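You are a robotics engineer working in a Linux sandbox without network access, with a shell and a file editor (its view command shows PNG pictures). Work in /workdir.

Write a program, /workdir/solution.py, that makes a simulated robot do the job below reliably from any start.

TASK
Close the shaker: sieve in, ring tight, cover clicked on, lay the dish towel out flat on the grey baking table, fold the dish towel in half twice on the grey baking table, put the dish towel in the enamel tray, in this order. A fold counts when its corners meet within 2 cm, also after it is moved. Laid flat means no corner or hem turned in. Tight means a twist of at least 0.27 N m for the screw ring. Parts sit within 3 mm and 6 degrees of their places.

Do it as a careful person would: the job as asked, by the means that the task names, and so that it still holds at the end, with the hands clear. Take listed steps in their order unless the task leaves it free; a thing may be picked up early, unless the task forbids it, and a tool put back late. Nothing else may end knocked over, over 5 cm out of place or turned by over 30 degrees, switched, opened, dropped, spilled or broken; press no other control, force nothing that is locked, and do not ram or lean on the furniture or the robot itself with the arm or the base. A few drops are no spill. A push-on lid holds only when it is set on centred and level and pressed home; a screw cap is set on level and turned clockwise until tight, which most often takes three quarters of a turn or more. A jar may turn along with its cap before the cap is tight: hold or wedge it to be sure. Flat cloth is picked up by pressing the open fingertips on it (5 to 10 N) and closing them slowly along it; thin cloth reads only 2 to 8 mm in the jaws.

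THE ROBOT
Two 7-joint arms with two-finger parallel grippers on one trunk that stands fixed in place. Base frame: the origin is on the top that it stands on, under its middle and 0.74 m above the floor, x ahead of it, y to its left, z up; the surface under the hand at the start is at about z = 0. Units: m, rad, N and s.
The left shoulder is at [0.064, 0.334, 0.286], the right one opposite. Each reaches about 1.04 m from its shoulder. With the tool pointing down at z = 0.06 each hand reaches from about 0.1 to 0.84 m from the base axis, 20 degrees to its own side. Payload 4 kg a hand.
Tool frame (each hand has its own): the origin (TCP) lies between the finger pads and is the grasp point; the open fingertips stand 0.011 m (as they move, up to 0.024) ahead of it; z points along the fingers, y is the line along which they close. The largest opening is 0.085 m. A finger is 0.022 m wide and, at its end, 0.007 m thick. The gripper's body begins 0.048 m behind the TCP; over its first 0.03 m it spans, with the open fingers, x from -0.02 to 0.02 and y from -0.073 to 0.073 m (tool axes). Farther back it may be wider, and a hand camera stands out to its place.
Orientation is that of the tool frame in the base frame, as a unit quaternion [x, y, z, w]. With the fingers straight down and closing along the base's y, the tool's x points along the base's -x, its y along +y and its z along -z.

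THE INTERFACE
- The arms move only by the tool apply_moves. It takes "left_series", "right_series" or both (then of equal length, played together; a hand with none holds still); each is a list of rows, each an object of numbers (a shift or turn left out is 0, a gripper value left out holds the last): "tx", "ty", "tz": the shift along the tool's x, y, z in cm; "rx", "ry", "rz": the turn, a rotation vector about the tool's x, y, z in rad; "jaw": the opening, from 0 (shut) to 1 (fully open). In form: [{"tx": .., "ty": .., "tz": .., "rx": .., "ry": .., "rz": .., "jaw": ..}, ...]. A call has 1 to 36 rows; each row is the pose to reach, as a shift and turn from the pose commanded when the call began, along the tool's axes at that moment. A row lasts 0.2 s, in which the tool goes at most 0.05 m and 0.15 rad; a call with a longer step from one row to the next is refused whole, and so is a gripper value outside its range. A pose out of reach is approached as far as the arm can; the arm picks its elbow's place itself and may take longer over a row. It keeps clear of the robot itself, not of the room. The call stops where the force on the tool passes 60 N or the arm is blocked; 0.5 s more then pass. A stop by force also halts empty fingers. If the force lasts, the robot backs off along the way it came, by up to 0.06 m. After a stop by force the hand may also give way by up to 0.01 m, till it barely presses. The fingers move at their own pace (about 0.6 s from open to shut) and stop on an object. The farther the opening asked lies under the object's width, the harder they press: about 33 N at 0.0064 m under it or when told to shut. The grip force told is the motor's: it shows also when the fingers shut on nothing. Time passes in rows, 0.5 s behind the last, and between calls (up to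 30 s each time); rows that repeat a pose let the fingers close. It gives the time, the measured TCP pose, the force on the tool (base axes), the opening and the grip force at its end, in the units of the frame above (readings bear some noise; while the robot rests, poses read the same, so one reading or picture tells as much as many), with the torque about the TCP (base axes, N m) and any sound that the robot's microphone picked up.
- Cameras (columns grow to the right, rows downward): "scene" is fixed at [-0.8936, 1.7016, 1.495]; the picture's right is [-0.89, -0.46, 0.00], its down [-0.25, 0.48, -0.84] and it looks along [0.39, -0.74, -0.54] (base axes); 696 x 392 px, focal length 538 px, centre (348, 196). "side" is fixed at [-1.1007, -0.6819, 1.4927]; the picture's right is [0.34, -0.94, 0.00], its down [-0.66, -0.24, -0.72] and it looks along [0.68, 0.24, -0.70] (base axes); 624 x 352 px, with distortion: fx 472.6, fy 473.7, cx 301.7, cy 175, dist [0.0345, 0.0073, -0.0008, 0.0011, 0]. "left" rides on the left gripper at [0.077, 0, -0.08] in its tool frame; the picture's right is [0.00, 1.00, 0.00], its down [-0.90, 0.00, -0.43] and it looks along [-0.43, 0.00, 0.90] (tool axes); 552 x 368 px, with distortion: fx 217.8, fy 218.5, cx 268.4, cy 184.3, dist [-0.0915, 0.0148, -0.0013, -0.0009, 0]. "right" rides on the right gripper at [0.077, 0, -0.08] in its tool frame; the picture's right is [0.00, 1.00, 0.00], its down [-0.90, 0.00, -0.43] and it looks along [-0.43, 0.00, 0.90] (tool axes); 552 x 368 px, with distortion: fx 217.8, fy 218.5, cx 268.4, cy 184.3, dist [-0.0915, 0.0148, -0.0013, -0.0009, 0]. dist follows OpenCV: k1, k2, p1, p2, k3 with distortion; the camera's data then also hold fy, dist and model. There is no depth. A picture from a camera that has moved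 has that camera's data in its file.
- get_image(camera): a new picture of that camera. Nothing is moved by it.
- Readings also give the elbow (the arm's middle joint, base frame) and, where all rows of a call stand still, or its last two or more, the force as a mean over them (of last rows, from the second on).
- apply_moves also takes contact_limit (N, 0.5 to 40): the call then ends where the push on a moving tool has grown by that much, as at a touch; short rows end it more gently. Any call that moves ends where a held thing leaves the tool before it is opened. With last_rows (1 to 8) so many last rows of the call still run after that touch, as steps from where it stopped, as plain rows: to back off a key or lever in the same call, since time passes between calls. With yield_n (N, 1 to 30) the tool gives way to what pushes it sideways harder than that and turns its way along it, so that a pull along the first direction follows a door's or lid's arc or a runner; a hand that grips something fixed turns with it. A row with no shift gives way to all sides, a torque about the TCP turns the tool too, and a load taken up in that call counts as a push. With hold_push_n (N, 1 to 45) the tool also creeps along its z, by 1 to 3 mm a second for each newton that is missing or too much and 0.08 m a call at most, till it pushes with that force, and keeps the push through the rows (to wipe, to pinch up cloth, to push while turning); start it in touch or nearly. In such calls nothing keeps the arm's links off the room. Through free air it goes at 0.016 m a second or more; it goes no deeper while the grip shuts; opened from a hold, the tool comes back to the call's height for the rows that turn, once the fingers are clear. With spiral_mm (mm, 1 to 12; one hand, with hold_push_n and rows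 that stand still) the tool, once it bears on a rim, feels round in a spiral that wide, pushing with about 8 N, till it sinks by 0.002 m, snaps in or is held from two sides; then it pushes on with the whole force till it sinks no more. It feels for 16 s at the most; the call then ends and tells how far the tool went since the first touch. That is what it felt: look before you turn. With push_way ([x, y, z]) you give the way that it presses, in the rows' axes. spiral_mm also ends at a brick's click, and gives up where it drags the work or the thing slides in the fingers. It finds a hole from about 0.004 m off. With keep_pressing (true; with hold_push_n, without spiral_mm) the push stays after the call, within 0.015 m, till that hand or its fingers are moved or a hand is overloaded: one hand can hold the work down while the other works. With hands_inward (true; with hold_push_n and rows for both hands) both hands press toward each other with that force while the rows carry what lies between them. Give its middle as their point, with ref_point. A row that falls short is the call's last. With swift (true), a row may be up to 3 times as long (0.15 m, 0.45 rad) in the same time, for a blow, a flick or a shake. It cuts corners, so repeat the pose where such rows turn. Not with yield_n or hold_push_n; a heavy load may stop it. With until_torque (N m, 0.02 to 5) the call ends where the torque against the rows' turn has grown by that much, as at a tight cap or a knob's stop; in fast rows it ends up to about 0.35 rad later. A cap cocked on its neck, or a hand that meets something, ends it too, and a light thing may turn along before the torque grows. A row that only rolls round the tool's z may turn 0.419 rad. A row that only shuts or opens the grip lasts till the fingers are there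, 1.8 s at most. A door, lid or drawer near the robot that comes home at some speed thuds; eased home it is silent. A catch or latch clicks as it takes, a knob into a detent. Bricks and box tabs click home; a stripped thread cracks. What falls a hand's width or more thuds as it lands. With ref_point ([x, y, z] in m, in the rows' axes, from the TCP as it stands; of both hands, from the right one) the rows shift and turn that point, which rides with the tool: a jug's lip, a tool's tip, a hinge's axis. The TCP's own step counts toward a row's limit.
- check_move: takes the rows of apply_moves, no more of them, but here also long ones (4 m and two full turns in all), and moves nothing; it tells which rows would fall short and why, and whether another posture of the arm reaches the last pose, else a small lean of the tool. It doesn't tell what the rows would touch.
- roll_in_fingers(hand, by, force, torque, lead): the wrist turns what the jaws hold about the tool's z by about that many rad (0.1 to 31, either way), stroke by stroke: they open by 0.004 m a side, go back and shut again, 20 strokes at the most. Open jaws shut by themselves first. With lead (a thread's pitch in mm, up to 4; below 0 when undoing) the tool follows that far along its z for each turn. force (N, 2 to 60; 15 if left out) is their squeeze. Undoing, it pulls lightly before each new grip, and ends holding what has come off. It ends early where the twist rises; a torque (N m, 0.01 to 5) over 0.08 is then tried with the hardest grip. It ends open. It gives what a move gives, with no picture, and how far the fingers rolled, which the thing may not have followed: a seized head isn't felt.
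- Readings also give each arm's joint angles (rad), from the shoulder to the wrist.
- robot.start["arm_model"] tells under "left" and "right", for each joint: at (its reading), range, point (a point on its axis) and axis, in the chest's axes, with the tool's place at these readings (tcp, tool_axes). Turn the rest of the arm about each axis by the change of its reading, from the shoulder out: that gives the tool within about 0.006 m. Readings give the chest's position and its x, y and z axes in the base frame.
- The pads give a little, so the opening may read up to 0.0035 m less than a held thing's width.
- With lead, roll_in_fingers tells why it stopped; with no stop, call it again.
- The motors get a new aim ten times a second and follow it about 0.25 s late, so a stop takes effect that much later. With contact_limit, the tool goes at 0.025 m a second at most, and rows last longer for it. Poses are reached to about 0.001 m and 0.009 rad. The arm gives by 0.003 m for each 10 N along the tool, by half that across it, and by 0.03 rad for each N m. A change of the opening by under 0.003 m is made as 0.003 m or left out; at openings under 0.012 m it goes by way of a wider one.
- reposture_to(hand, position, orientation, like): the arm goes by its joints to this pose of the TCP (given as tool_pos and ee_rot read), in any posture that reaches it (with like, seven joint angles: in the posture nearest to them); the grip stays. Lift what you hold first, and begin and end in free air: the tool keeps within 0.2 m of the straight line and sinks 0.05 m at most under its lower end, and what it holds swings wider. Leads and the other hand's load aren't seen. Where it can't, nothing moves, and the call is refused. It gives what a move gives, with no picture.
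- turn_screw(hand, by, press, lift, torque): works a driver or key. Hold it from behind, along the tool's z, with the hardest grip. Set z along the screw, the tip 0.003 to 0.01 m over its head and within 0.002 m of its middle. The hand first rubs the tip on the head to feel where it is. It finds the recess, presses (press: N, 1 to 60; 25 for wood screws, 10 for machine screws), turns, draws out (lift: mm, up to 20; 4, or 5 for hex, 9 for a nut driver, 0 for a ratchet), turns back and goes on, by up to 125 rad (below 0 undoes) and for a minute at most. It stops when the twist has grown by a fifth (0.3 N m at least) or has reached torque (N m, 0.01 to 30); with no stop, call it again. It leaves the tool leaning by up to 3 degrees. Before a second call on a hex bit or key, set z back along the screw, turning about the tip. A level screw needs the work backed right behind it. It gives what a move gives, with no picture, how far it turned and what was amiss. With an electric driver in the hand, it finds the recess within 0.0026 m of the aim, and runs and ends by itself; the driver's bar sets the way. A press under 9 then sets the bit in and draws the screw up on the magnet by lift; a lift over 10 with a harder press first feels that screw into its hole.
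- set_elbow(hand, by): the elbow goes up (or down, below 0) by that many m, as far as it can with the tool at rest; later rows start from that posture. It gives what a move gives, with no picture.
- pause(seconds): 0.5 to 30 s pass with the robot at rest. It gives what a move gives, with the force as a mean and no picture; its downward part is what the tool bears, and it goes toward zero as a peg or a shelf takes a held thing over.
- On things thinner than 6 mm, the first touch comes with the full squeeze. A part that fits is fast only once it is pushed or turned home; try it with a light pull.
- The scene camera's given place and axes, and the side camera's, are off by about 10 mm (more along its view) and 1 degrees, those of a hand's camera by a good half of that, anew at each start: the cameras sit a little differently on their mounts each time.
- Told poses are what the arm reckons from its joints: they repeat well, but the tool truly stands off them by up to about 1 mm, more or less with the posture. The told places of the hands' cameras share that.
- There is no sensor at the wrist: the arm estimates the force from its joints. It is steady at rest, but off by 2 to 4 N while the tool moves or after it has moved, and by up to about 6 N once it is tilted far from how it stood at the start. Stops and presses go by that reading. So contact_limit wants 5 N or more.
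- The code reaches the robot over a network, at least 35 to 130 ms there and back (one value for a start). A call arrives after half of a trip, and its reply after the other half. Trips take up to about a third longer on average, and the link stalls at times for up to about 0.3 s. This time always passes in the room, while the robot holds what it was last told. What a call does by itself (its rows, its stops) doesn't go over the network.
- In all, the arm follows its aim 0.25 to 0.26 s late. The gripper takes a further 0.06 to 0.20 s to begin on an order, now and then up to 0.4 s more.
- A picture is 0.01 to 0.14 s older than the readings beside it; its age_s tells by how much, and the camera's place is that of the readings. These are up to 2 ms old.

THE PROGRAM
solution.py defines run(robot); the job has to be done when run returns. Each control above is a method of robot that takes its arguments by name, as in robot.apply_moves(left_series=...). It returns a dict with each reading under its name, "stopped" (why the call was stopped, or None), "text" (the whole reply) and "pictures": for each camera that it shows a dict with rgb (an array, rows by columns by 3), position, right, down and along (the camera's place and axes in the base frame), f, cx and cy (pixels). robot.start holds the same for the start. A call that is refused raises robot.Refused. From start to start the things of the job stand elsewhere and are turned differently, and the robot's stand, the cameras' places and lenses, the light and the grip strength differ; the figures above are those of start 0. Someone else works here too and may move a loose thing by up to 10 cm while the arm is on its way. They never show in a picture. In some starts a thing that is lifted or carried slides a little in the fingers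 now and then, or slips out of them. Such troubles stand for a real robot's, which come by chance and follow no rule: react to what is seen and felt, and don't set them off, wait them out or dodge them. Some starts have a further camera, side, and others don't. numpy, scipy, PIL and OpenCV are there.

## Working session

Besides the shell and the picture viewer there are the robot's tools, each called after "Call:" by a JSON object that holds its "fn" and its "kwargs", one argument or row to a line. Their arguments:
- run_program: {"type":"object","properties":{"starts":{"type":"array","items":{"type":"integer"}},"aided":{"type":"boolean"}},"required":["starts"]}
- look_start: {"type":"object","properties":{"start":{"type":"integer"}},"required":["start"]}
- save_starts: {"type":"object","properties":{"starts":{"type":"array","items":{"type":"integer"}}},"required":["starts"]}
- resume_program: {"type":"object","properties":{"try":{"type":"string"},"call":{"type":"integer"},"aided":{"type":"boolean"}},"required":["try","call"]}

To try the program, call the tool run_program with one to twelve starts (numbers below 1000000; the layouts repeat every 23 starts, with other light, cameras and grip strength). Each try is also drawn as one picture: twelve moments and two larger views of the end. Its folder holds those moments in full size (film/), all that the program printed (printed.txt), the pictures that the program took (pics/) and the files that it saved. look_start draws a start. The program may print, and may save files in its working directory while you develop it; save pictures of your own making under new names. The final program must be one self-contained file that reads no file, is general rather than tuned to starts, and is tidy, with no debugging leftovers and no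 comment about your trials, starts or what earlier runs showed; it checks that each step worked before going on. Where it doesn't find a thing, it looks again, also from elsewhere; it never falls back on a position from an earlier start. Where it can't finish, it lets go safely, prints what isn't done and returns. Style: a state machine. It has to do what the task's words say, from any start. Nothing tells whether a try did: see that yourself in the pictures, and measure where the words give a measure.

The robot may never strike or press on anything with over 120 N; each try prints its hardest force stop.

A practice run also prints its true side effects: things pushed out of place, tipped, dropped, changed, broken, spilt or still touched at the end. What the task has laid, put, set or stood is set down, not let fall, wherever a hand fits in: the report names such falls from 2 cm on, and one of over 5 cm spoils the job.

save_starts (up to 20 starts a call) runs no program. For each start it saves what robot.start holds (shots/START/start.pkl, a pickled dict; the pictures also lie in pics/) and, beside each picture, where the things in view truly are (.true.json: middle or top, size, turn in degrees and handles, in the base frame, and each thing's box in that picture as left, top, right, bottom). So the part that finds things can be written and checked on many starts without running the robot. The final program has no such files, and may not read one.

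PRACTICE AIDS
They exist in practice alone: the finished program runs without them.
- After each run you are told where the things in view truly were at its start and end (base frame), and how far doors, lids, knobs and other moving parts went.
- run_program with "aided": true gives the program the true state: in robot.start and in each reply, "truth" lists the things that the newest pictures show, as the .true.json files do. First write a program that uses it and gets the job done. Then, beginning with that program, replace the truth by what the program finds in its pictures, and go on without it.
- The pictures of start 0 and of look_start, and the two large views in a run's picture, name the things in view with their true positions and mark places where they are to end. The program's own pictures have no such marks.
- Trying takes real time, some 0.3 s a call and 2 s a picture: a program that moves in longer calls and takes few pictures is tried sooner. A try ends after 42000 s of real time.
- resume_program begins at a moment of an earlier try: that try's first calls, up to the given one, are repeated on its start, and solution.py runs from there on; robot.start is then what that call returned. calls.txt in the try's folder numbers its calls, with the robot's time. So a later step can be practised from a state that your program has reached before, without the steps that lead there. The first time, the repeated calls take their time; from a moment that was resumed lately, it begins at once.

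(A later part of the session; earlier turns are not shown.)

```bash
cd /workdir; cat src/f_towel.py
```

```text
# ---------------------------------------------------------------- handling the towel

EMPTY = 0.0006                  # jaws that read less hold nothing
THINNEST = 0.0013               # jaws that read less have only nipped the hem
FOUR_LAYERS = 0.0026            # the least that they read with the towel doubled twice
BLUNTEST = 0.0095               # a corner that lacks more of a right angle is turned in
TALLEST = 0.009                 # a corner that stands up higher is bent back


def touching(point, axes, width, clearance, out):
    """Where the TCP stands when the pads are just over a point near an edge of the cloth; `out` leads off the cloth.

    A pitched hand touches with one corner of each pad, which has to be on the cloth as well as the pad's middle.
    """
    raised = axes[:, 0] * np.clip(0.11 * axes[2, 0], -0.011, 0.011)
    share = np.clip(0.5 - 0.7 * unit(raised) @ out, 0, 1)
    return point + Z * clearance - axes[:, 2] * tip_ahead(width) + raised * (share, share, 1)


def holding(point, axes, width=None):
    """The pose in which the shut fingertips are at a point."""
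    return to(point - axes[:, 2] * tip_ahead(0), axes, width)


def leaning(way, angle):
    """The turn that leans a hand's wrist toward a level direction."""
    return turned(np.cross(Z, way) * angle)


def trailing(depth, run):
    """Steps (along, up) that lay hanging cloth down such that its hem is drawn along from the first touch."""
    lying = np.array([length for length in (1e-4, 0.012, 0.03, 0.06, 0.1, 0.15, 0.2) if length < 0.7 * depth])
    pull, hanging = 0.4 * lying, depth - lying
    drawn = (run - depth) * 0.8 * np.minimum(0.3 + lying / 0.02, 1)
    return [*zip(drawn + lying + pull * np.arcsinh(hanging / pull), np.hypot(hanging, pull) - pull), (run, 0.013)]


def outward(corners):
    """The ways in which the corners of a polygon point."""
    sides = unit(np.roll(corners, -1, axis=0) - corners)
    return unit(np.roll(sides, 1, axis=0) - sides)


def inward_ways(corners, index):
    """The ways from a rectangle's corner along its short side and along its long one."""
    sides = corners[[index - 1, (index + 1) % 4]] - corners[index]
    return unit(sides[np.argsort(norm(sides))])


def off_wall(position):
    """The nearest place in which a hand can turn freely."""
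    return np.minimum(position, (0.6, 1, 1))


def off_shoulder(hand, point):
    """The turn that leans a hand far enough from its shoulder to reach down to a point close by it."""
    away = (point - SHOULDER[hand]) * [1, 1, 0]
    return leaning(unit(away), np.clip((0.29 - norm(away)) / 0.3, 0, 0.5))


def yaw_of(axes):
    return heading(axes[:, 1]) - PI / 2


def wrist_roll(hand, position, yaw):
    """About how far the last joint of a hand that points down is from the middle of its range."""
    return wrapped(yaw - PI - heading(position - SHOULDER[hand]))


def pinch_axes(hand, point, way, turn=0.0):
    """A hand's axes for a pinch that closes along `way` as nearly as reach allows and can then make that turn."""
    offset, pitch = np.mgrid[-1.5:1.51:0.05, -0.6:0.61:0.025].reshape(2, -1)
    easy = heading(point - SHOULDER[hand]) + PI + 0.4 * SIDE[hand] - turn / 2
    yaw = easy + wrapped(heading(way) + PI / 2 + offset - easy, PI)
    wrist = norm((point - SHOULDER[hand])[:2] + 0.31 * (np.sin(pitch) * [np.cos(yaw), np.sin(yaw)]).T)
    centres, radii = hand_spheres(-Z * tip_ahead(0), np.eye(3), 0.04)
    wallward = -np.c_[np.cos(yaw) * np.cos(pitch), np.sin(yaw), np.cos(yaw) * np.sin(pitch)]
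    body = point[0] + (wallward @ centres.T + radii - 0.07 * centres[:, 2])[:, -10:].max(axis=1)
    trouble = np.abs(wrist - np.clip(wrist, 0.275, 0.7)) + np.maximum(body + 0.016 - WALL_X, 0)
    best = np.argmin(offset ** 2 + pitch ** 2 + 100 * trouble)
    return down(yaw[best], pitch[best])


def corner_keys(spots):
    """Given a point and the way out at a corner for each hand: key poses by the fingertips' inset and height."""
    axes = {h: pinch_axes(h, *spots[h]) for h in spots}

    def key(inset, height, lean=0.0, width=None):
        tilted = {h: leaning(out, lean) @ axes[h] for h, (_, out) in spots.items()}
        return {h: to(touching(point - out * inset, tilted[h], 0, height, out), tilted[h], width)
                for h, (point, out) in spots.items()}

    return key


class Towel:
    """What all work on the towel shares: looking at it, pinching it up and letting it go."""

    MIDDLE = vec(0.48, 0, 0)    # of the free part of the table in front of both arms
    SURVEY = {h: to((0.49, 0.18 * SIDE[h], 0.28), inward(h, 0), OPEN) for h in HANDS}
    ASIDE = {h: to((0.47, 0.45 * SIDE[h], 0.25), inward(h, 0.6), OPEN) for h in HANDS}

    def __init__(self, arms, eyes, board, red_things):
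        self.arms, self.eyes, self.board = arms, eyes, board
        self.red_things = red_things    # outlines of what must not be taken for the towel

    def take_posture(self):
        self.arms.go({h: to(at_height(self.arms.place(h), 0.28), width=OPEN) for h in HANDS})
        for hand in sorted(HANDS, key=lambda h: SIDE[h] * self.arms.place(h)[1]):   # the one more in the way goes first
            self.arms.reposture(hand, *self.SURVEY[hand][:2])

    def approach(self, key):
        """Move empty hands through free air; each wrist turns away from the wall, and the way that it can go."""
        arms, keys = self.arms, [{}, {}, {}]
        for hand, (goal, axes, width) in key.items():
            start, now = arms.place(hand), arms.axes(hand)
            turn = (wrist_roll(hand, goal, yaw_of(axes)) - wrist_roll(hand, start, yaw_of(now))
                    + heading(goal - SHOULDER[hand]) - heading(start - SHOULDER[hand]))
            if start[0] > 0.6:
                keys[0][hand] = to(off_wall(start))
            if abs(turn) > 2.8:
                keys[1][hand] = to(off_wall(at_height((start + goal) / 2, max(start[2], goal[2]))),
                                   down(yaw_of(now) + turn / 2), width)
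            keys[2][hand] = to(off_wall(goal), axes, width)
        for part in keys + [key] * any(goal[0] > 0.6 for goal, _, _ in key.values()):
            if part:
                arms.leave(part)

    def outline(self, *hands, centre=MIDDLE, reach=(0.25, 0.38), height=0.002):
        outline = Outline(Plan([self.eyes.look(h) for h in hands], centre, reach, self.red_things, height))
        draw(self.arms, outline)  # DEV
        return outline

    def survey(self, height=0.002):
        """Look down on the working area with both cameras; a flipped wrist or a drifted elbow is set right."""
        with contextlib.suppress(Failed):
            self.approach(self.SURVEY)
        for hand, (position, axes, _) in self.SURVEY.items():
            joints = self.arms.reading[hand + '_joint angles']
            if joints[5] < 0 or abs(joints[2]) > 1.1 or norm(self.arms.place(hand) - position) > 0.01:
                self.arms.reposture(hand, position, axes)
        return self.outline(*HANDS, height=height)

    def find(self):
        """Points of the towel, wherever it lies."""
        stations = [('right', (0.36, -0.22, 0.24), down(1.1 * PI)), *[(h, *self.SURVEY[h][:2]) for h in HANDS],
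                    ('right', (0.42, -0.6, 0.28), down(0.8 * PI, 0.1)), ('left', (0.38, 0.3, 0.28), down(PI))]
        for hand, position, axes in stations:
            points = red_patch(self.eyes.look_from(hand, vec(*position), axes), self.red_things)
            if points is not None:
                return points
        raise Failed('the towel was not found')

    def clear(self, tip):
        """Whether the fingers have room round a tip."""
        return self.board.beyond(tip.place)[0] > 0.04 and tip.place[0] < WALL_X - 0.03

    def tip(self, hand):
        """Where a shut hand's fingertips are."""
        return self.arms.place(hand) + self.arms.axes(hand)[:, 2] * tip_ahead(0)

    def holds(self, hand):
        return EMPTY < self.arms.width(hand) < 0.02

    def check_hold(self, *hands):
        for hand in hands:
            if not self.holds(hand):
                raise Failed(f'the {hand} hand does not hold the towel')

    def pinch(self, spots, width, push=7, clearance=0.004, step=0.0, anchored=False):
        """Pinch the cloth up from the table; spots gives a point, the hand's axes and the way out for each hand.

        Where the outer finger stands beside the cloth, the hand tilts so that it is lower by `step`.
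        If anchored, the inner finger stays where it is, and so does the cloth behind it.
        """
        arms, widths = self.arms, [width] * 3 + list(np.arange(width - 0.01, 0.012, -0.01)) + [0]

        def tilted(hand, opening):
            _, axes, out = spots[hand]
            return leaning(out, math.asin(step / (max(opening, 0.016) + 0.004))) @ axes

        def pose(hand, opening):
            shift = (tilted(hand, width) - tilted(hand, opening))[:, 2] * 0.02 - anchored * spots[hand][2] * (width - opening) / 2
            return goals[hand] + shift, tilted(hand, opening), opening

        goals = {h: touching(spots[h][0], tilted(h, width), width, clearance, spots[h][2]) for h in spots}
        self.approach({h: to(goals[h] + Z * 0.06, tilted(h, width), width) for h in spots})
        arms.leave({h: to(goals[h]) for h in spots})
        rows = {h + '_series': arms.series(h, [pose(h, w) for w in widths]) for h in spots}
        arms.call('apply_moves', **rows, hold_push_n=push)
        snap(self.eyes, 'shut', list(spots))  # DEV

    def release(self, *hands, width=0.04):
        """Open these hands where they are and lift them off the cloth."""
        self.arms.leave({**{h: to(width=width) for h in hands}, 'rows': 2})
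        self.arms.leave({h: to(self.arms.place(h) + Z * 0.06) for h in hands})

    def check_layers(self, thinnest, thickest):
        """Let go again unless the jaws' openings show the right number of layers; thinnest is given for each hand."""
        for hand, least in thinnest.items():
            width = self.arms.width(hand)
            if not least < width < thickest:
                self.release(*thinnest, width=0.05)
                raise Failed(f'the {hand} fingers did not get the right layers ({1000 * width:.1f} mm)')

    def let_go(self):
        """Lay down in the working area what the hands still hold, and open them."""
        arms, held = self.arms, [h for h in HANDS if self.holds(h)]
        arms.leave({h: to(at_height(arms.place(h), max(arms.place(h)[2], 0.09)), None, 0 if h in held else 0.04) for h in HANDS})
        if len(held) == 1:
            self.approach({OTHER[held[0]]: self.ASIDE[OTHER[held[0]]]})
            arms.travel(held[0], vec(0.47, 0.28 * SIDE[held[0]], 0.12), inward(held[0], 0))
        if held:
            shift = X * (0.47 - np.mean([arms.place(h)[0] for h in held]))
            arms.leave({h: to(at_height(arms.place(h) + shift, 0.09)) for h in held})
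            arms.leave({h: to(at_height(arms.place(h), 0.04)) for h in held})
            self.release(*held)


class Spreading(Towel):
    """Untangles the towel and lays it out flat, with its long sides across in front of the robot."""

    NEAR, FAR = 0.28, 0.7       # between which the towel is laid
    last_held = ()              # where the fingers let it go; the same grip again would keep the same pleats

    def pinch_tips(self, tips, turns, inset=0.012, width=0.046):
        """Pinch up tips of the towel, such that the hands can make these turns afterwards."""
        points = {h: tip.place - tip.out * inset for h, tip in tips.items()}
        self.pinch({h: (points[h], pinch_axes(h, points[h], tip.out, turns[h]), tip.out) for h, tip in tips.items()},
                   width, step=0.0012)
        self.arms.leave({h: to(self.arms.place(h) + Z * 0.025) for h in tips})

    def take(self, hand, tip):
        """Grip the towel at a tip, or farther in if the hand stays empty."""
        for inset, width in ((0.011, 0.042), (0.022, 0.07)):
            self.pinch_tips({hand: tip}, {hand: 0}, inset, width)
            if THINNEST < self.arms.width(hand) < 0.012:
                return
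            self.release(hand)
        raise Failed('the towel could not be pinched up')

    def take_first(self):
        """Grip the towel by the tip that sticks out farthest; tells with which hand."""
        points = self.find()
        centre = np.median(points, axis=0)
        hand = 'left' if centre[1] > 0.05 else 'right'
        end = points[np.argmax(norm(points - centre) - 2 * np.maximum(0.2 - points[:, 0], 0))]
        axes = pinch_axes(hand, end, np.cross(Z, end - SHOULDER[hand]))
        self.approach({hand: holding(at_height(end, 0.13), axes, OPEN), OTHER[hand]: self.ASIDE[OTHER[hand]]})
        outline = self.outline(hand, centre=end, reach=(0.2, 0.2))
        tips = [tip for tip in outline.tips() if norm(tip.place - end) < 0.07 and self.clear(tip)]
        if not tips:
            raise Failed('the towel shows no tip')
        tip = max(tips, key=lambda tip: norm(tip.place - centre) - 0.1 * tip.angle)
        say('first', hand, end, tip.place, tip.out, tip.angle)  # DEV
        self.take(hand, tip)
        return hand

    def drag(self, hand):
        """Let the towel hang from one hand and draw it out across the table; gives its outline."""
        arms, other = self.arms, OTHER[hand]

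        def pose(y, z, pitch):
            return {hand: to((0.47, SIDE[hand] * y, z), inward(hand, pitch), 0)}

        self.approach({other: self.ASIDE[other]})
        arms.go({hand: to(off_wall(at_height(arms.place(hand), 0.15)), width=0)})
        self.approach(pose(0.1, 0.27, 0.2))
        arms.go(pose(0.05, 0.48, 1.1), pose(-0.2, 0.61, 1.42), pose(-0.28, 0.61, 1.42), soft=3)
        snap(self.eyes, 'hang', [other])  # DEV
        arms.go(pose(-0.17, 0.55, 1.35), pose(0.1, 0.29, 1.0), {**pose(0.34, 0.06, 0.6), other: self.SURVEY[other]},
                pose(0.4, 0.04, 0.6), soft=3)
        self.check_hold(hand)
        return self.outline(other)

    def untangle(self, tips=()):
        """Hand over hand until two opposite corners are held, then lay the towel out by them."""
        arms, tip = self.arms, min(tips, key=lambda tip: tip.angle, default=None)
        if tip is None:
            hand = self.take_first()
        else:
            hand = 'left' if tip.place[1] > 0 else 'right'
            self.approach({OTHER[hand]: self.ASIDE[OTHER[hand]]})
            self.take(hand, tip)
        for least in (0.55, 0.44, 0.44, 0):
            tips, other = self.drag(hand).tips(), OTHER[hand]
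            if not tips:
                raise Failed("the towel's tail is not in view")
            tail = max(tips, key=lambda tip: norm(tip.place - arms.place(hand)))
            length = norm((tail.place - arms.place(hand))[:2])
            say('tail', tail.place, tail.angle, 'length', length)  # DEV
            self.take(other, tail)
            if length > least:
                return self.lay_out({h: inward(h, 0) for h in HANDS}, 1, 0.28, 0.28)
            self.release(hand)
            hand = other

    def spread(self, ends, centre):
        """Lift the towel by the ends of a long hem and lay it out with the other side up."""
        tips = dict(zip(HANDS, sorted(ends, key=lambda end: -end.place[1])))
        way = np.sign(np.cross(centre - tips['right'].place, tips['left'].place - tips['right'].place)[2])
        turns = {h: wrapped(heading(vec(-way, -SIDE[h])) - heading(tips[h].out)) for h in HANDS}
        say('spread', way, turns)  # DEV
        self.pinch_tips(tips, turns)
        self.check_layers(dict.fromkeys(HANDS, THINNEST), 0.005)
        yaws = {h: yaw_of(self.arms.axes(h)) + turns[h] for h in HANDS}
        self.lay_out({h: down(yaws[h] + wrapped(-way * SIDE[h] * PI / 4 - yaws[h], PI)) for h in HANDS}, way, 0.26, 0.32)

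    def lay_out(self, upright, way, widest, depth):
        """Let the towel hang between the hands, `depth` long, and lay it down along x, this way."""
        arms, start = self.arms, self.NEAR if way > 0 else self.FAR
        half = min(widest, norm((arms.place('left') - arms.place('right'))[:2]) / 2 - 0.01)

        def both(run, z, aside=0.0, width=0):
            x = start + way * run
            lean = leaning(-X, np.interp(x, (0.3, 0.6, 0.7), (-0.15, 0.2 + 0.4 * z, 0.35 + 1.1 * z)))
            return {h: holding(vec(x, SIDE[h] * (half + aside), z), lean @ leaning(Y * SIDE[h], 0.5) @ upright[h], width)
                    for h in HANDS}

        arms.go({h: to(off_wall(at_height(arms.place(h), 0.1))) for h in HANDS}, both(0.2, 0.28), both(0.08, 0.37), both(0, 0.37), soft=3)
        self.check_hold(*HANDS)
        arms.go(both(0, 0.37, widest - half), step=0.003, contact_limit=6)
        half = (self.tip('left') - self.tip('right'))[1] / 2 - 0.003
        snap(self.eyes, 'taut', ['left'])  # DEV
        run = depth + 0.04
        arms.go(both(0, depth + 0.015), *[both(*step) for step in trailing(depth, run)], soft=3)
        self.check_hold(*HANDS)
        self.last_held = [self.tip(h) for h in HANDS]
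        snap(self.eyes, 'laid')  # DEV
        arms.go({**both(run, 0.016, 0, 0.03), 'rows': 2})
        arms.leave(both(run, 0.07, 0.02, None))

    def in_place(self, corners):
        """Whether the towel lies such that both hands can work on it."""
        return (unit(corners[1] - corners[0])[1] > 0.97 and abs(corners[:, 1].mean()) < 0.06
                and self.NEAR < corners[:, 0].min() and corners[:, 0].max() < self.FAR - 0.007)

    def square_up(self, corners):
        """Take the skew out of the weave: press on the ends of the shorter diagonal and draw them apart."""
        arms, (left, right) = self.arms, corners[[1, 3] if skew(corners) > 0 else [2, 0]]
        key = corner_keys({'left': (left, unit(left - right)), 'right': (right, unit(right - left))})
        pulls = np.clip(np.arange(-3, 8) / 5, 0, 1) * (0.0032 + 0.36 * abs(skew(corners)))
        self.approach(key(0.05, 0.05, width=0))
        arms.leave(key(0.05, 0.003))
        arms.call('apply_moves', hold_push_n=14, **{h + '_series': arms.series(h, [key(0.05 - pull, 0.003)[h] for pull in pulls]) for h in HANDS})
        arms.leave({h: to(arms.place(h) + Z * 0.05) for h in HANDS})

    def size_up(self, spots):
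        """Look at corners from over the towel and from straight above: a tip that stands up shifts between the views."""
        key, sights = corner_keys(spots), {h: [] for h in spots}
        for move, inset in ((self.approach, 0.125), (self.arms.leave, 0.008)):
            move(key(inset, 0.04, width=0.06))
            for hand, (corner, out) in spots.items():
                view = self.eyes.look(hand)
                reach, blunt = nose(*cloth_near(view, corner, out, self.red_things))
                sights[hand].append((reach, blunt, (corner + out * reach - view.place) @ out / view.place[2]))
        found = {}
        for hand, (corner, out) in spots.items():
            (reach, own_reach), (_, blunt), slants = np.transpose(sights[hand])
            height = (reach - own_reach) / (slants[0] - slants[1])
            found[hand] = Corner(corner + out * own_reach, height, blunt, max(blunt, -own_reach - 0.004))
            say('CORNER', hand, mm(corner[:2]), 'reach', mm([reach, own_reach]), 'lack', round(blunt * 1000, 1), 'height', mm(height), 'true', nearest_corner(self.arms, corner, out))  # DEV
        return found

    def bend_back(self, corners, outs):
        """Grip standing tips clear of the table and bend them the other way by peeling them back.

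        A tip that is gripped double would be creased anew, and is let go instead.
        """
        arms, slight = self.arms, {h: corner.blunt < BLUNTEST for h, corner in corners.items()}
        spots = {h: (c.tip - outs[h] * np.clip(c.height, 0.004, 0.005 if slight[h] else 0.02), outs[h]) for h, c in corners.items()}
        key = corner_keys(spots)
        arms.leave(key(0, 0.003, width=0.055))
        arms.leave({**key(0, 0.003, width=0), 'rows': 3})
        held = [h for h in spots if self.holds(h) and arms.width(h) < (0.00155 if slight[h] else 0.00175)]
        say('BEND', {h: arms.width(h) for h in spots})  # DEV
        if held:
            key = corner_keys({h: spots[h] for h in held})
            with contextlib.suppress(Parted):
                arms.go(key(0.005, 0.02), key(0.04, 0.04, 0.15), key(0.075, 0.02, 0.3), key(0.08, 0.005, 0.3), {'rows': 2},
                        key(0.05, 0.035), key(0.004, 0.014), step=0.02)
        self.release(*spots, width=0.035)

    def wipe(self, hand, spot, missing):
        """Wipe a corner outward, which opens it if it lies turned over on top, and press it down."""
        key, start = corner_keys({hand: spot}), 0.045 + 2 * min(missing, 0.06)
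        say('WIPE', hand)  # DEV
        self.approach(key(start, 0.05, width=0))
        for step in (key(start, 0.0045), {**key(0.008, 0.004), 'rows': 6}, {**key(0.008, -0.001), 'rows': 2}, key(0.008, 0.05)):
            self.arms.leave(step)

    def smooth(self, spots, missing, most):
        """Work on two corners, one for each hand, while they stand too tall or lack more than `most`, and get better."""
        seen, flaw, wiped = {}, dict.fromkeys(spots, 1.0), set()
        to_wipe = {h: missing[h] for h in spots if missing[h] > 0.025}
        while spots:
            for hand, lack in to_wipe.items():
                self.wipe(hand, spots[hand], lack)
                wiped.add(hand)
            seen.update(self.size_up(spots))
            flawed = {h: seen[h] for h in spots if seen[h].lack > most or seen[h].height > TALLEST}
            before, flaw = flaw, {h: c.lack + c.height for h, c in flawed.items()}
            to_bend = {h: c for h, c in flawed.items()
                       if c.lack < 0.03 and (c.blunt > most or c.height > 0.005) and flaw[h] < before[h] - 0.003}
            to_wipe = {h: c.lack for h, c in flawed.items()
                       if h not in {*to_bend, *wiped} and c.lack > most and (c.blunt < most or c.height > 0.004)}
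            if to_bend:
                self.bend_back(to_bend, {h: spots[h][1] for h in to_bend})
            spots = {h: spots[h] for h in {**to_bend, **to_wipe}}
        return seen


class Folding(Towel):
    """Folds the towel by carrying one edge over onto the opposite one, and draws it into the tray."""

    DEPTH = 0.033               # how much of the cloth's edge the jaws take in
    OVER_TRAY = [to(position, down(yaw * PI), OPEN)
                 for position, yaw in (((0.2, -0.63, 0.31), 0.8), ((0.36, -0.6, 0.33), 1), ((0.2, -0.74, 0.3), 0.6))]
    pale = None                 # whether the hems that end up on top show a pale stripe

    def scoop(self, edges, layers, thinnest):
        """Turn up edges of the cloth between the jaws; edges gives a point, the hand's axes and the way out for each hand."""
        arms, width = self.arms, self.DEPTH + 0.013
        spots = {h: (point + out * (width / 2 - self.DEPTH), axes, out) for h, (point, axes, out) in edges.items()}
        self.pinch(spots, width, 8, 0.004 + 0.001 * layers, step=0.0011 * layers, anchored=True)
        arms.leave({h: holding(at_height(self.tip(h) - out * 0.003, 0.018), axes, 0) for h, (_, axes, out) in edges.items()})
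        snap(self.eyes, 'lifted', list(edges))  # DEV
        self.check_layers(dict.fromkeys(edges, thinnest), 0.011 + 0.002 * layers)

    def fold(self, edge, goal, insets, grips, draw, layers, thinnest):
        """Carry an edge over onto another; each is given by its corners for the left hand and the right one.

        The hands hold it `insets` from these corners; grips are their axes for an edge along x.
        They first draw the towel back, which takes out its slack, and end leaning ahead, so that the edge falls forward.
        """
        arms, lines = self.arms, [unit(left - right) for left, right in (edge, goal)]
        way, yaws, lean = unit((goal - edge).sum(axis=0)), [heading(line) for line in lines], 0.15
        self.scoop({h: (corner - lines[0] * SIDE[h] * inset, turned(Z * yaws[0]) @ grip, -way)
                    for h, corner, inset, grip in zip(HANDS, edge, insets, grips)}, layers, thinnest)
        spans = vec(*[(self.tip(h) - edge[1]) @ lines[0] for h in HANDS])[:, None]
        starts, ends = edge[1] + spans * lines[0] + way * (self.DEPTH - draw), goal[1] + spans * lines[1] - way * (self.DEPTH + draw)
        radius = norm(ends - starts).mean() / 2

        def both(share, z, lean, ahead=0.0, width=0):
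            turn = leaning(way, lean) @ turned(Z * np.interp(share, (0, 1), yaws))
            return {h: holding(at_height(start + (end - start) * share + way * ahead, z), turn @ grip, width)
                    for h, start, end, grip in zip(HANDS, starts, ends, grips)}

        arms.go(both(0, 0.016, 0), step=0.012)
        snap(self.eyes, 'drawn', ['right'])  # DEV
        arc = (0.15, 0.44), (0.35, 0.74), (0.55, 0.81), (0.775, 0.66), (0.9, 0.37), (0.97, 0.16)
        arms.go(*[both(u, rise * radius, lean * max(0, 2 * u - 1)) for u, rise in arc], both(1, 0.01 + 0.001 * layers, lean), soft=3)
        self.check_hold(*HANDS)
        snap(self.eyes, 'landed')  # DEV
        arms.leave({**both(1, 0.02, lean, 0.008, 0.04), 'rows': 3})
        snap(self.eyes, 'open', ['right'])  # DEV
        arms.leave(both(1, 0.07, 0, 0.028, None))

    def first_fold(self, outline, corners):
        """The left hem goes onto the right one."""
        self.pale = outline.pale_hems(corners)
        draw = max(0.01, -0.19 - corners[0, 1])         # the left hand reaches no farther to the right
        grips = down(PI, np.interp(corners[:, 0].max(), (0.56, 0.695), (0, 0.42))), down(PI)
        self.fold(corners[[1, 2]], corners[[0, 3]], (0.04, 0.035), grips, draw, 1, EMPTY)

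    def second_fold(self, corners):
        """The near hems go onto the far ones; the four corners end up on the right."""
        near, far = (pair[np.argsort(-pair[:, 1])] for pair in corners[np.argsort(corners[:, 0])].reshape(2, 2, 3))
        draw = max(0.005, far[:, 0].max() - 0.635)     # the hands need room at the wall
        grip = down(0, np.interp(norm((near[1] - X * draw - SHOULDER['right'])[:2]), (0.2, 0.26), (0.3, 0)))
        self.fold(near, far, (0.045, 0.035), (grip, grip), draw, 2, THINNEST)

    def corner_gap(self, hand, corners, index):
        """How far apart the towel's own corners lie at this corner of the twice folded towel, as seen from close above."""
        corner, out, ways = corners[index], outward(corners)[index], inward_ways(corners, index)
        axes = off_shoulder(hand, corner - out * 0.077) @ down(heading(out) + PI)
        before = to(self.arms.place(hand), self.arms.axes(hand))
        self.approach({hand: to(corner + Z * 0.144 - axes @ (0.077, 0, -0.08), axes, OPEN)})
        view = self.eyes.look(hand)
        self.approach({hand: before})
        tips = np.array([top_corner(view, corner + (ways.sum(axis=0) + Z) * 0.008, ways, self.pale),
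                         *outer_corners(view, corner + Z * 0.004, out, self.red_things)])[:, :2]
        say('STAGGER', hand, mm(norm(tips[:, None] - tips).max()), mm(tips), mm(corner), np.round(ways, 3).tolist())  # DEV
        return norm(tips[:, None] - tips).max()

    def find_tray(self):
        views = []
        for station in self.OVER_TRAY:
            self.approach({**self.SURVEY, 'right': station})
            views.append(self.eyes.look('right'))
            try:
                return Tray(views)
            except Failed:
                pass
        raise Failed('the tray was not found')

    @staticmethod
    def tow_path(tip, ahead, tray):
        """The way for the towing fingers, from a curve for the point 0.2 m behind them that the towel turns about."""
        trail = tray.axes @ turned(Z * np.interp(heading(tray.axes[:, 0]), (-0.2, 0), (0.86, 0.75)))[:, 0]
        ends = at_height(tip - ahead * 0.2, 0), tray.centre - tray.axes @ (0.062, 0.06, 0) + trail * 0.2
        curve, shares = CubicHermiteSpline((0, 1), ends, (ahead * 0.72, trail * -0.48)), np.linspace(0.06, 1, 14)
        return curve(shares) + 0.2 * unit(curve(shares, 1)), unit(curve(shares, 1))

    def put_away(self, corners, tray):
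        """Grip the four corners, so that they cannot part, and tow the towel over the table into the tray."""
        arms, index = self.arms, np.argmax(corners @ (1, -1, 0))
        corner, (across, along) = corners[index], inward_ways(corners, index)
        pitch, ahead = np.interp(corner[0], (0.64, 0.69), (0, 0.5)), unit(corner - corners[index - 2])
        self.scoop({'right': (corner + across * 0.028, down(heading(across), pitch), -along)}, 4, FOUR_LAYERS)
        points, ways = self.tow_path(self.tip('right'), ahead, tray)
        keys = []
        for point, way in zip(points, ways):
            height = min(np.interp(tray.beyond(point), (0.03, 0.16), (0.09, 0.022)), 0.04 + 0.7 * norm(point - points[-1]))
            axes = down(heading(across) + heading(way) - heading(ahead), np.interp(point[0], (0.45, 0.6), (0, pitch)))
            keys.append(holding(at_height(point, height), off_shoulder('right', point) @ axes, 0))
        arms.move('right', *keys, to(keys[-1][0] - Z * 0.024), soft=3)
        self.check_hold('right')
        snap(self.eyes, 'towed', ['right'])  # DEV
        self.release('right', width=0.04)

    def see_in_tray(self, tray):
        """The towel's outline in the tray, and whether all of it lies inside the rim."""
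        self.approach({'right': self.OVER_TRAY[0]})
        view = self.eyes.look('right')
        with contextlib.suppress(Failed):
            tray = Tray([view])
        over_rim, lying = (Outline(Plan([view], tray.centre, (0.26, 0.26), height=height)) for height in (Tray.RIM, 0.012))
        draw(self.arms, lying)  # DEV
        say('INSIDE', tray.beyond(over_rim.points).max())  # DEV
        return lying, tray.beyond(over_rim.points).max() < 0.012
```

```bash
cd /workdir; cat src/z_main.py; cat src/a_base.py
```

```text
# ---------------------------------------------------------------- the state machine

State = collections.namedtuple('State', 'action step visits on_failure')
TIME_LIMIT = 2200               # after so many seconds the towel is not laid out any more
TROUBLE = (Failed, ValueError, IndexError, cv2.error)   # the others come of a picture that lacks what was expected


class Job:
    """Each state does one thing and names the next. A failure leads, by way of free hands, to the state's fallback."""

    STEPS = ('sieve in', 'ring tight', 'cover clicked on', 'towel laid flat', 'first fold', 'second fold', 'towel in the tray')

    def __init__(self, robot):
        self.arms = Arms(robot)
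        self.eyes = Eyes(self.arms)
        self.shaker = Shaker(self.arms, self.eyes)
        self.spreading = self.folding = None
        self.outline = self.corners = self.hem = self.tray = None   # what was last seen
        self.flaws = None                                           # which corners could not be smoothed
        self.spreads = self.pulls = 0                               # since the towel was last folded
        self.visits = collections.Counter()
        self.states = {
            'look round': State(self.look_round, 0, 3, 'look round'),
            'sieve': State(self.sieve, 0, 7, 'sieve'),
            'ring': State(self.ring, 1, 7, 'ring'),
            'cover': State(self.cover, 2, 7, 'cover'),
            'turn to towel': State(self.turn_to_towel, 3, 3, 'turn to towel'),
            'untangle': State(self.untangle, 3, 20, 'inspect'),
            'inspect': State(self.inspect, 3, 120, 'untangle'),
            'spread': State(self.spread, 3, 32, 'inspect'),
            'inspect corners': State(self.inspect_corners, 3, 80, 'inspect'),
            'smooth': State(self.smooth, 3, 32, 'inspect'),
            'square up': State(self.square_up, 3, 32, 'inspect'),
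            'first fold': State(self.first_fold, 4, 12, 'inspect'),
            'inspect half': State(self.inspect_half, 4, 24, 'inspect'),
            'second fold': State(self.second_fold, 5, 16, 'inspect half'),
            'find tray': State(self.find_tray, 6, 16, 'find tray'),
            'inspect quarter': State(self.inspect_quarter, 5, 16, 'inspect'),
            'put away': State(self.put_away, 6, 10, 'find tray'),
            'inspect tray': State(self.inspect_tray, 6, 10, 'take out'),
            'take out': State(self.take_out, 3, 10, 'inspect'),
        }

    def run(self, name='look round'):
        while name != 'done':
            state = self.states[name]
            self.visits[name] += 1
            say('STATE', name, 'call', self.arms.calls, 't', self.arms.reading['time'])  # DEV
            if name in getattr(self, 'stop', ()) or self.arms.reading['time'] > getattr(self, 'until', 1e9) + 110 * (state.step > 3 and name != 'first fold'): return  # DEV
            too_late = state.step <= self.STEPS.index('towel laid flat') and self.arms.reading['time'] > TIME_LIMIT
            if too_late or self.visits[name] > state.visits:
                return print('Not done:', ', '.join(self.STEPS[state.step:]))
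            try:
                name = state.action()
            except TROUBLE as trouble:
                print(f"{name}, at {self.arms.reading['time']:.0f} s: {trouble}")
                say('FAILED', name, trouble)  # DEV
                self.free_hands()
                name = state.on_failure
        print('Done:', ', '.join(self.STEPS))

    def free_hands(self):
        for _ in range(3):
            try:
                return self.spreading.let_go() if self.spreading else self.shaker.recover()
            except Failed as trouble:
                print(f'letting go: {trouble}')
                say('FAILED letting go', trouble)  # DEV

    # -- the shaker

    def look_round(self):
        self.shaker.prepare()
        return 'sieve'

    def sieve(self):
        self.shaker.put_sieve_in()
        return 'ring'

    def ring(self):
        self.shaker.screw_ring_on()
        return 'cover'

    def cover(self):
        self.shaker.click_cover_on()
        ring = RING.solid(self.shaker.can + Z * RING.seat, Z)
        self.spreading, self.folding = (kind(self.arms, self.eyes, self.shaker.board, [ring]) for kind in (Spreading, Folding))
        return 'turn to towel'

    # -- laying the towel flat

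    def turn_to_towel(self):
        self.spreading.take_posture()
        return 'untangle'

    def untangle(self):
        self.flaws = None
        self.spreading.untangle(filter(self.spreading.clear, self.outline.tips()) if self.outline else ())
        return 'inspect'

    def inspect(self):
        self.outline = None
        self.outline = self.spreading.survey()
        self.corners = self.outline.rectangle(LONG, SHORT, 0.025, stretch=(0.06, 0.28))
        if self.corners is not None and self.spreading.in_place(self.corners):
            return 'inspect corners'
        self.hem = self.outline.long_hem(self.spreading.clear, self.spreading.last_held)
        return 'spread' if self.hem else 'untangle'

    def inspect_corners(self):
        """Corners are smoothed where they lie; spreading the towel anew turns up what is tucked under."""
        if self.flaws is None:
            return 'smooth'
        if not self.flaws.any():
            if abs(skew(self.corners)) > 0.003 + 0.001 * self.pulls:
                return 'square up'
            if self.outline.rectangle(LONG, SHORT, 0.017, stretch=(0.03, 0.16)) is not None:
                return 'first fold'
        missing = self.outline.bluntness(self.corners)
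        tips = [Tip(corner - out * gap, out, PI / 2) for corner, out, gap in zip(self.corners, outward(self.corners), missing)]
        lacks = missing + self.flaws
        self.hem = tips[:2] if lacks[:2].sum() < lacks[2:].sum() else tips[2:]
        return 'spread'

    def patience(self):
        """The longer the work takes, the more is let pass."""
        return 0.001 * max(0, self.spreads - 5)

    def spread(self):
        self.flaws, self.spreads = None, self.spreads + 1
        self.spreading.spread(self.hem, self.outline.centre)
        return 'inspect'

    def smooth(self):
        spots, missing = list(zip(self.corners, outward(self.corners))), self.outline.bluntness(self.corners)
        flaws, most = np.zeros(4, bool), BLUNTEST + self.patience()
        for hem in ({'left': 1, 'right': 0}, {'left': 2, 'right': 3}):
            seen = self.spreading.smooth(*({h: values[i] for h, i in hem.items()} for values in (spots, missing)), most)
            for hand, index in hem.items():
                flaws[index] = seen[hand].lack > most
        self.flaws = flaws
        return 'inspect'

    def square_up(self):
        self.pulls += 1
        self.spreading.square_up(self.corners)
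        return 'inspect'

    # -- folding it and putting it away

    def first_fold(self):
        self.flaws, self.spreads, self.pulls = None, 0, 0
        self.folding.first_fold(self.outline, self.corners)
        return 'inspect half'

    def see_packet(self, long, short, height):
        for _ in range(2):
            self.outline = self.folding.survey(height)
            self.corners = self.outline.rectangle(long, short, 0.019)
            if self.corners is not None:
                return
        raise Failed('the corners do not meet')

    def inspect_half(self):
        self.see_packet(SHORT + 0.004, LONG / 2 - 0.01, 0.004)
        return 'second fold'

    def second_fold(self):
        self.folding.second_fold(self.corners)
        return 'find tray'

    def find_tray(self):
        self.tray = self.folding.find_tray()
        return 'inspect quarter'

    def inspect_quarter(self):
        self.see_packet(LONG / 2, SHORT / 2, 0.008)
        gap = self.folding.corner_gap('right', self.corners, np.argmax(self.corners @ (1, -1, 0)))
        if gap > 0.018:
            raise Failed(f'the corners lie {1000 * gap:.0f} mm apart')
        return 'put away'

    def put_away(self):
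        self.folding.put_away(self.corners, self.tray)
        return 'inspect tray'

    def inspect_tray(self):
        self.outline, inside = self.folding.see_in_tray(self.tray)
        corners = self.outline.rectangle(LONG / 2, SHORT / 2, 0.028)
        if not inside or corners is None:
            raise Failed('the towel does not lie folded inside the tray')
        gap = self.folding.corner_gap('right', corners, np.argmin(corners @ self.tray.axes @ (1, 1, 0)))
        if gap > 0.018:
            raise Failed(f'the corners lie {1000 * gap:.0f} mm apart')
        return 'done'

    def take_out(self):
        self.spreading.untangle([Tip(self.outline.centre + Z * 0.005, X, 0)])
        return 'inspect'


def run(robot):
    Job(robot).run()
"""Close a shaker, then lay out, fold and put away a dish towel, with two arms and their hand cameras."""
import collections
import contextlib
import itertools
import math
import os, pickle, time  # DEV

import cv2
import numpy as np
from scipy.interpolate import CubicHermiteSpline
from scipy.ndimage import gaussian_filter1d, minimum_filter1d
from scipy.optimize import least_squares
from scipy.spatial.transform import Rotation as Rot

PI = math.pi
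X, Y, Z = np.eye(3)
HANDS = ('left', 'right')
SIDE = {'left': 1, 'right': -1}
OTHER = {'left': 'right', 'right': 'left'}
SHOULDER = {h: np.array([0.06, 0.33 * SIDE[h], 0.286]) for h in HANDS}
OPEN = 0.085                    # widest opening of the jaws
LOOK_DOWN = 0.44                # pitch of a hand whose camera looks straight down
WALL_X, WALL_Y = 0.73, -0.925
CUPBOARD_X, CUPBOARD_Z = 0.405, 0.745
_log = []  # DEV
def say(*a):  # DEV
    if not _log: _log.append(open('log.txt', 'a', buffering=1))  # DEV
    print(*[np.round(x * 1.0, 4).tolist() if isinstance(x, (np.ndarray, float)) else x for x in a], file=_log[0])  # DEV


class Failed(Exception):
    """A step did not work out; the state machine decides what follows."""


class Parted(Failed):
    """A move ended because something that the fingers touched has left them."""


# ---------------------------------------------------------------- geometry

def vec(*values):
    return np.array(values, float)


def norm(v):
    return np.linalg.norm(v, axis=-1)


def unit(v):
    return np.asarray(v, float) / np.maximum(norm(v), 1e-12)[..., None]


def turned(rotvec):
    return Rot.from_rotvec(rotvec).as_matrix()


def at_height(p, z):
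    return vec(p[0], p[1], z)


def heading(v):
    return math.atan2(v[1], v[0])


def wrapped(angle, period=2 * PI):
    return (angle + period / 2) % period - period / 2


def down(yaw, pitch=0.0):
    """Fingers down. At yaw pi the camera is on the +x side; pitch leans the fingers toward the camera."""
    return turned(Z * yaw) @ np.diag([-1.0, 1.0, -1.0]) @ turned(Y * pitch)


def inward(hand, pitch, swing=0.0):
    """Fingers leaning toward the other arm with the camera beneath; swing points them toward +x."""
    return down(PI + SIDE[hand] * (PI / 2 + swing), -pitch)


def tip_ahead(width):
    """How far the fingertips stand ahead of the TCP at an opening."""
    return 0.011 + 0.013 * (1 - (width / OPEN) ** 2)


def to(position=None, axes=None, width=None):
    """One hand's part of a key pose; what is left out stays as it is."""
    return None if position is None else np.array(position, float), axes, width


def hand_spheres(position, axes, width):
    """Centres and radii of spheres that stand for the fingers, the gripper, its camera and the wrist."""
    tip, half = tip_ahead(width), width / 2
    finger = [(half + 0.0035, tip - 0.003, 0.003), (half + 0.005, tip - 0.016, 0.005),
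              (half + 0.009, tip - 0.034, 0.008), (0.6 * half + 0.036, -0.06, 0.013)]
    balls = [(x * max(0.004, 0.011 - r), y * s, z, r) for y, z, r in finger for x in (-1, 1) for s in (-1, 1)]
    balls += [(0, 0, -0.075, 0.03), (0, 0, -0.11, 0.042), (0, 0, -0.2, 0.05), (0, 0, -0.31, 0.055),
              (0.077, 0, -0.085, 0.025), (0.06, 0, -0.17, 0.04)]
    balls = np.array(balls)
    return position + balls[:, :3] @ axes.T, balls[:, 3]


def room_clearance(position, axes):
    """Distance of a hand's body from the table, the walls and the cupboard."""
    centres, radii = hand_spheres(position, axes, 0.04)
    x, y, z = centres[-10:].T
    cupboard = np.hypot(np.maximum(CUPBOARD_X - x, 0), np.maximum(CUPBOARD_Z - z, 0))
    return (np.min([cupboard, WALL_X - x, y - WALL_Y, z], axis=0) - radii[-10:]).min()


# ---------------------------------------------------------------- motion

class Chain:
    """Kinematics of one arm, used to choose plain elbow-up postures."""

    def __init__(self, start, hand):
        model, chest = start['arm_model'][hand], np.array(start['chest position'])
        self.at, self.range = np.array(model['at']), np.array(model['range'])
        self.points, self.axes = np.array(model['point']) + chest, unit(model['axis'])
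        self.tcp = np.array(model['tcp']) + chest
        self.tool = Rot.from_matrix(np.array(model['tool_axes']).T).as_matrix()

    def forward(self, joints):
        axes, shift = np.eye(3), np.zeros(3)
        for point, step in zip(self.points, turned(self.axes * (joints - self.at)[:, None])):
            shift, axes = shift + axes @ (point - step @ point), axes @ step
        return axes @ self.tcp + shift, axes @ self.tool

    def posture(self, position, axes):
        def misfit(joints):
            p, r = self.forward(joints)
            return np.r_[(p - position) * 10, Rot.from_matrix(r.T @ axes).as_rotvec() * 3,
                         joints * [0, 0.002, 0.02, 0, 0.004, 0, 0.002]]

        low, high = self.range[:, 0] + 0.05, self.range[:, 1] - 0.05
        low[5] = 0.05
        base = heading(position - self.points[0]) * self.axes[0][2]
        seeds = [np.clip([base, 0.5, 0, 1.6, 0, 1.0, roll], low + 0.01, high - 0.01) for roll in (0, 2, -2)]
        return min((least_squares(misfit, q, bounds=(low, high)) for q in seeds), key=lambda fit: fit.cost).x


class Arms:
    """Moves both hands through key poses given in the base frame, and keeps the newest readings."""

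    def __init__(self, robot):
        self.robot, self.reading = robot, robot.start
        self.snapped = False    # whether the microphone has picked up a snap
        self.calls, self.truth = 0, robot.start.get('truth')  # DEV
        if 'arm_model' not in robot.start: robot.start['arm_model'] = pickle.load(open('/workdir/shots/0/start.pkl', 'rb'))['arm_model']; robot.start.setdefault('chest position', [0, 0, 0.2858])  # DEV
        self.chain = {h: Chain(robot.start, h) for h in HANDS}

    def place(self, hand):
        return np.array(self.reading[hand + '_tool_pos'])

    def axes(self, hand):
        return Rot.from_quat(self.reading[hand + '_ee_rot']).as_matrix()

    def width(self, hand):
        return self.reading[hand + '_gripper_width']

    def force(self, hand):
        return np.array(self.reading[hand + '_force'])

    def call(self, control, **arguments):
        t0 = time.time(); self.calls += 1  # DEV
        try:
            reply = getattr(self.robot, control)(**arguments)
        except self.robot.Refused as refusal:
            say(self.calls, control, 'REFUSED', refusal)  # DEV
            raise Failed(f'{control} was refused: {refusal}') from None
        self.snapped |= any(line.startswith('heard:') and ('snap' in line or 'click' in line) for line in reply['text'].split('\n'))
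        if 'left_tool_pos' in reply:
            self.reading = reply
            say(self.calls, control[:5], 't=%.1f(%d)' % (reply['time'], time.time() - t0), *['%s %s F%s w%.4f g%d' % (h[0], np.round(self.place(h), 4).tolist(), reply[h + '_force'], self.width(h), reply[h + '_gripper_force']) for h in HANDS if h + '_series' in arguments or arguments.get('hand') == h])  # DEV
            [say('    |', l[:200]) for l in reply['text'].split('\n') if not l.startswith(('time:', 'left_', 'right_', 'chest', 'left joints', 'right joints', 'stops so'))]  # DEV
        if control == 'check_move' and 'short' in reply['text']: say(self.calls, 'check', reply['text'][:150])  # DEV
        if reply.get('truth'): self.truth = reply['truth']  # DEV
        return reply

    def series(self, hand, poses):
        """Rows for apply_moves that lead through these poses."""
        origin, frame = self.place(hand), self.axes(hand)
        rows = []
        for position, axes, width in poses:
            change = np.r_[frame.T @ (position - origin) * 100, Rot.from_matrix(frame.T @ axes).as_rotvec()]
            rows.append(dict(zip(('tx', 'ty', 'tz', 'rx', 'ry', 'rz'), change.tolist())))
            if width is not None:
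                rows[-1]['jaw'] = float(np.clip(width / OPEN, 0, 1))
        return rows

    def path(self, keys, step, soft):
        """One pose per row and hand. Corners are rounded over `soft` rows, else the ends are eased."""
        hands = [h for h in HANDS if any(h in key for key in keys)]
        now = {h: (self.place(h), self.axes(h)) for h in hands}
        poses = {h: [] for h in hands}
        for index, key in enumerate(keys):
            legs, count = {}, key.get('rows', 1)
            for h in hands:
                (p, r), (q, s, width) = now[h], key.get(h, to())
                now[h] = q, s = p if q is None else q, r if s is None else s
                legs[h] = p, r, q - p, Rot.from_matrix(r.T @ s).as_rotvec(), width
                count = max(count, math.ceil(max(norm(q - p) / step, norm(legs[h][3]) / 0.135)))
            shares = [1.0] * count
            if not soft and count >= 3 and index == len(keys) - 1:
                shares[-1:] = [0.7, 0.3]
            if not soft and count >= 3 and index == 0:
                shares[:1] = [0.3, 0.7]
            for u in np.cumsum(shares) / sum(shares):
                for h, (p, r, shift, turn, width) in legs.items():
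                    poses[h].append((p + shift * u, r @ turned(turn * u), width))
        for h in hands if soft else ():
            padded = [(self.place(h), self.axes(h), None)] * (soft - 1) + poses[h] + poses[h][-1:] * (soft - 1)
            windows = [padded[i:i + soft] for i in range(len(padded) - soft + 1)]
            poses[h] = [(np.mean([p for p, _, _ in w], axis=0),
                         Rot.from_matrix([r for _, r, _ in w]).mean().as_matrix(), w[0][2]) for w in windows]
        return poses

    def go(self, *keys, step=0.046, soft=0, **options):
        """Move through key poses, each a dict of hand: to(...), with 'rows' for its least duration."""
        poses = self.path(keys, step, soft)
        for h, rows in poses.items():
            least = min(0.008, room_clearance(self.place(h), self.axes(h)) - 0.002)
            if min(room_clearance(p, r) for p, r, _ in rows) < least:
                raise Failed(f'the {h} hand would come too near the furniture')
        count = len(next(iter(poses.values())))
        size = math.ceil(count / math.ceil(count / 36))
        for first in range(0, count, size):
            rows = {h + '_series': self.series(h, poses[h][first:first + size]) for h in poses}
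            reply = self.call('apply_moves', **rows, **options)
            if 'out of reach' in reply['text']:
                raise Failed('a pose was out of reach')
            if reply['stopped'] and 'as was asked' not in reply['text']:
                raise (Parted if 'left the tool' in reply['text'] else Failed)(reply['stopped'])
            if reply['stopped']:
                break
        return reply

    def move(self, hand, *keys, **options):
        return self.go(*[{hand: key} for key in keys], **options)

    def grip(self, hand, width, rows=2):
        return self.go({hand: to(width=width), 'rows': rows})

    def leave(self, *keys, **options):
        """Move with fingers that are not meant to keep what they touch."""
        for _ in range(3):
            with contextlib.suppress(Parted):
                return self.go(*keys, **options)
        return self.go(*keys, **options)

    def settle(self, hand, position, axes):
        """Take out what is left of the arm's following error."""
        if norm((self.place(hand) - position)[:2]) > 0.0005:
            self.go({hand: to(position, axes), 'rows': 2})

    def feel(self, hand, shift, limit=6):
        """Move slowly until the hand or its load touches something; tells whether it did."""
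        return bool(self.move(hand, to(self.place(hand) + shift), step=0.004, contact_limit=limit)['stopped'])

    def reaches(self, hand, *keys):
        poses = self.path([{hand: key} for key in keys], 1.0, 0)[hand]
        if min(room_clearance(p, r) for p, r, _ in poses) < 0.008:
            return False
        poses = poses[::-1][::math.ceil(len(poses) / 12)][::-1] if len(poses) > 36 else poses
        return 'fall short' not in self.call('check_move', **{hand + '_series': self.series(hand, poses)})['text']

    def reposture(self, hand, position, axes):
        position = np.array(position, float)
        self.call('reposture_to', hand=hand, position=position.tolist(),
                  orientation=Rot.from_matrix(axes).as_quat().tolist(),
                  like=self.chain[hand].posture(position, axes).tolist())

    def travel(self, hand, position, axes, width=None):
        """Go through free air: straight if the arm can, else by its joints."""
        if self.reaches(hand, to(position, axes, width)):
            self.move(hand, to(position, axes, width))
        else:
            self.reposture(hand, position, axes)
            if width is not None:
                self.grip(hand, width)
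```

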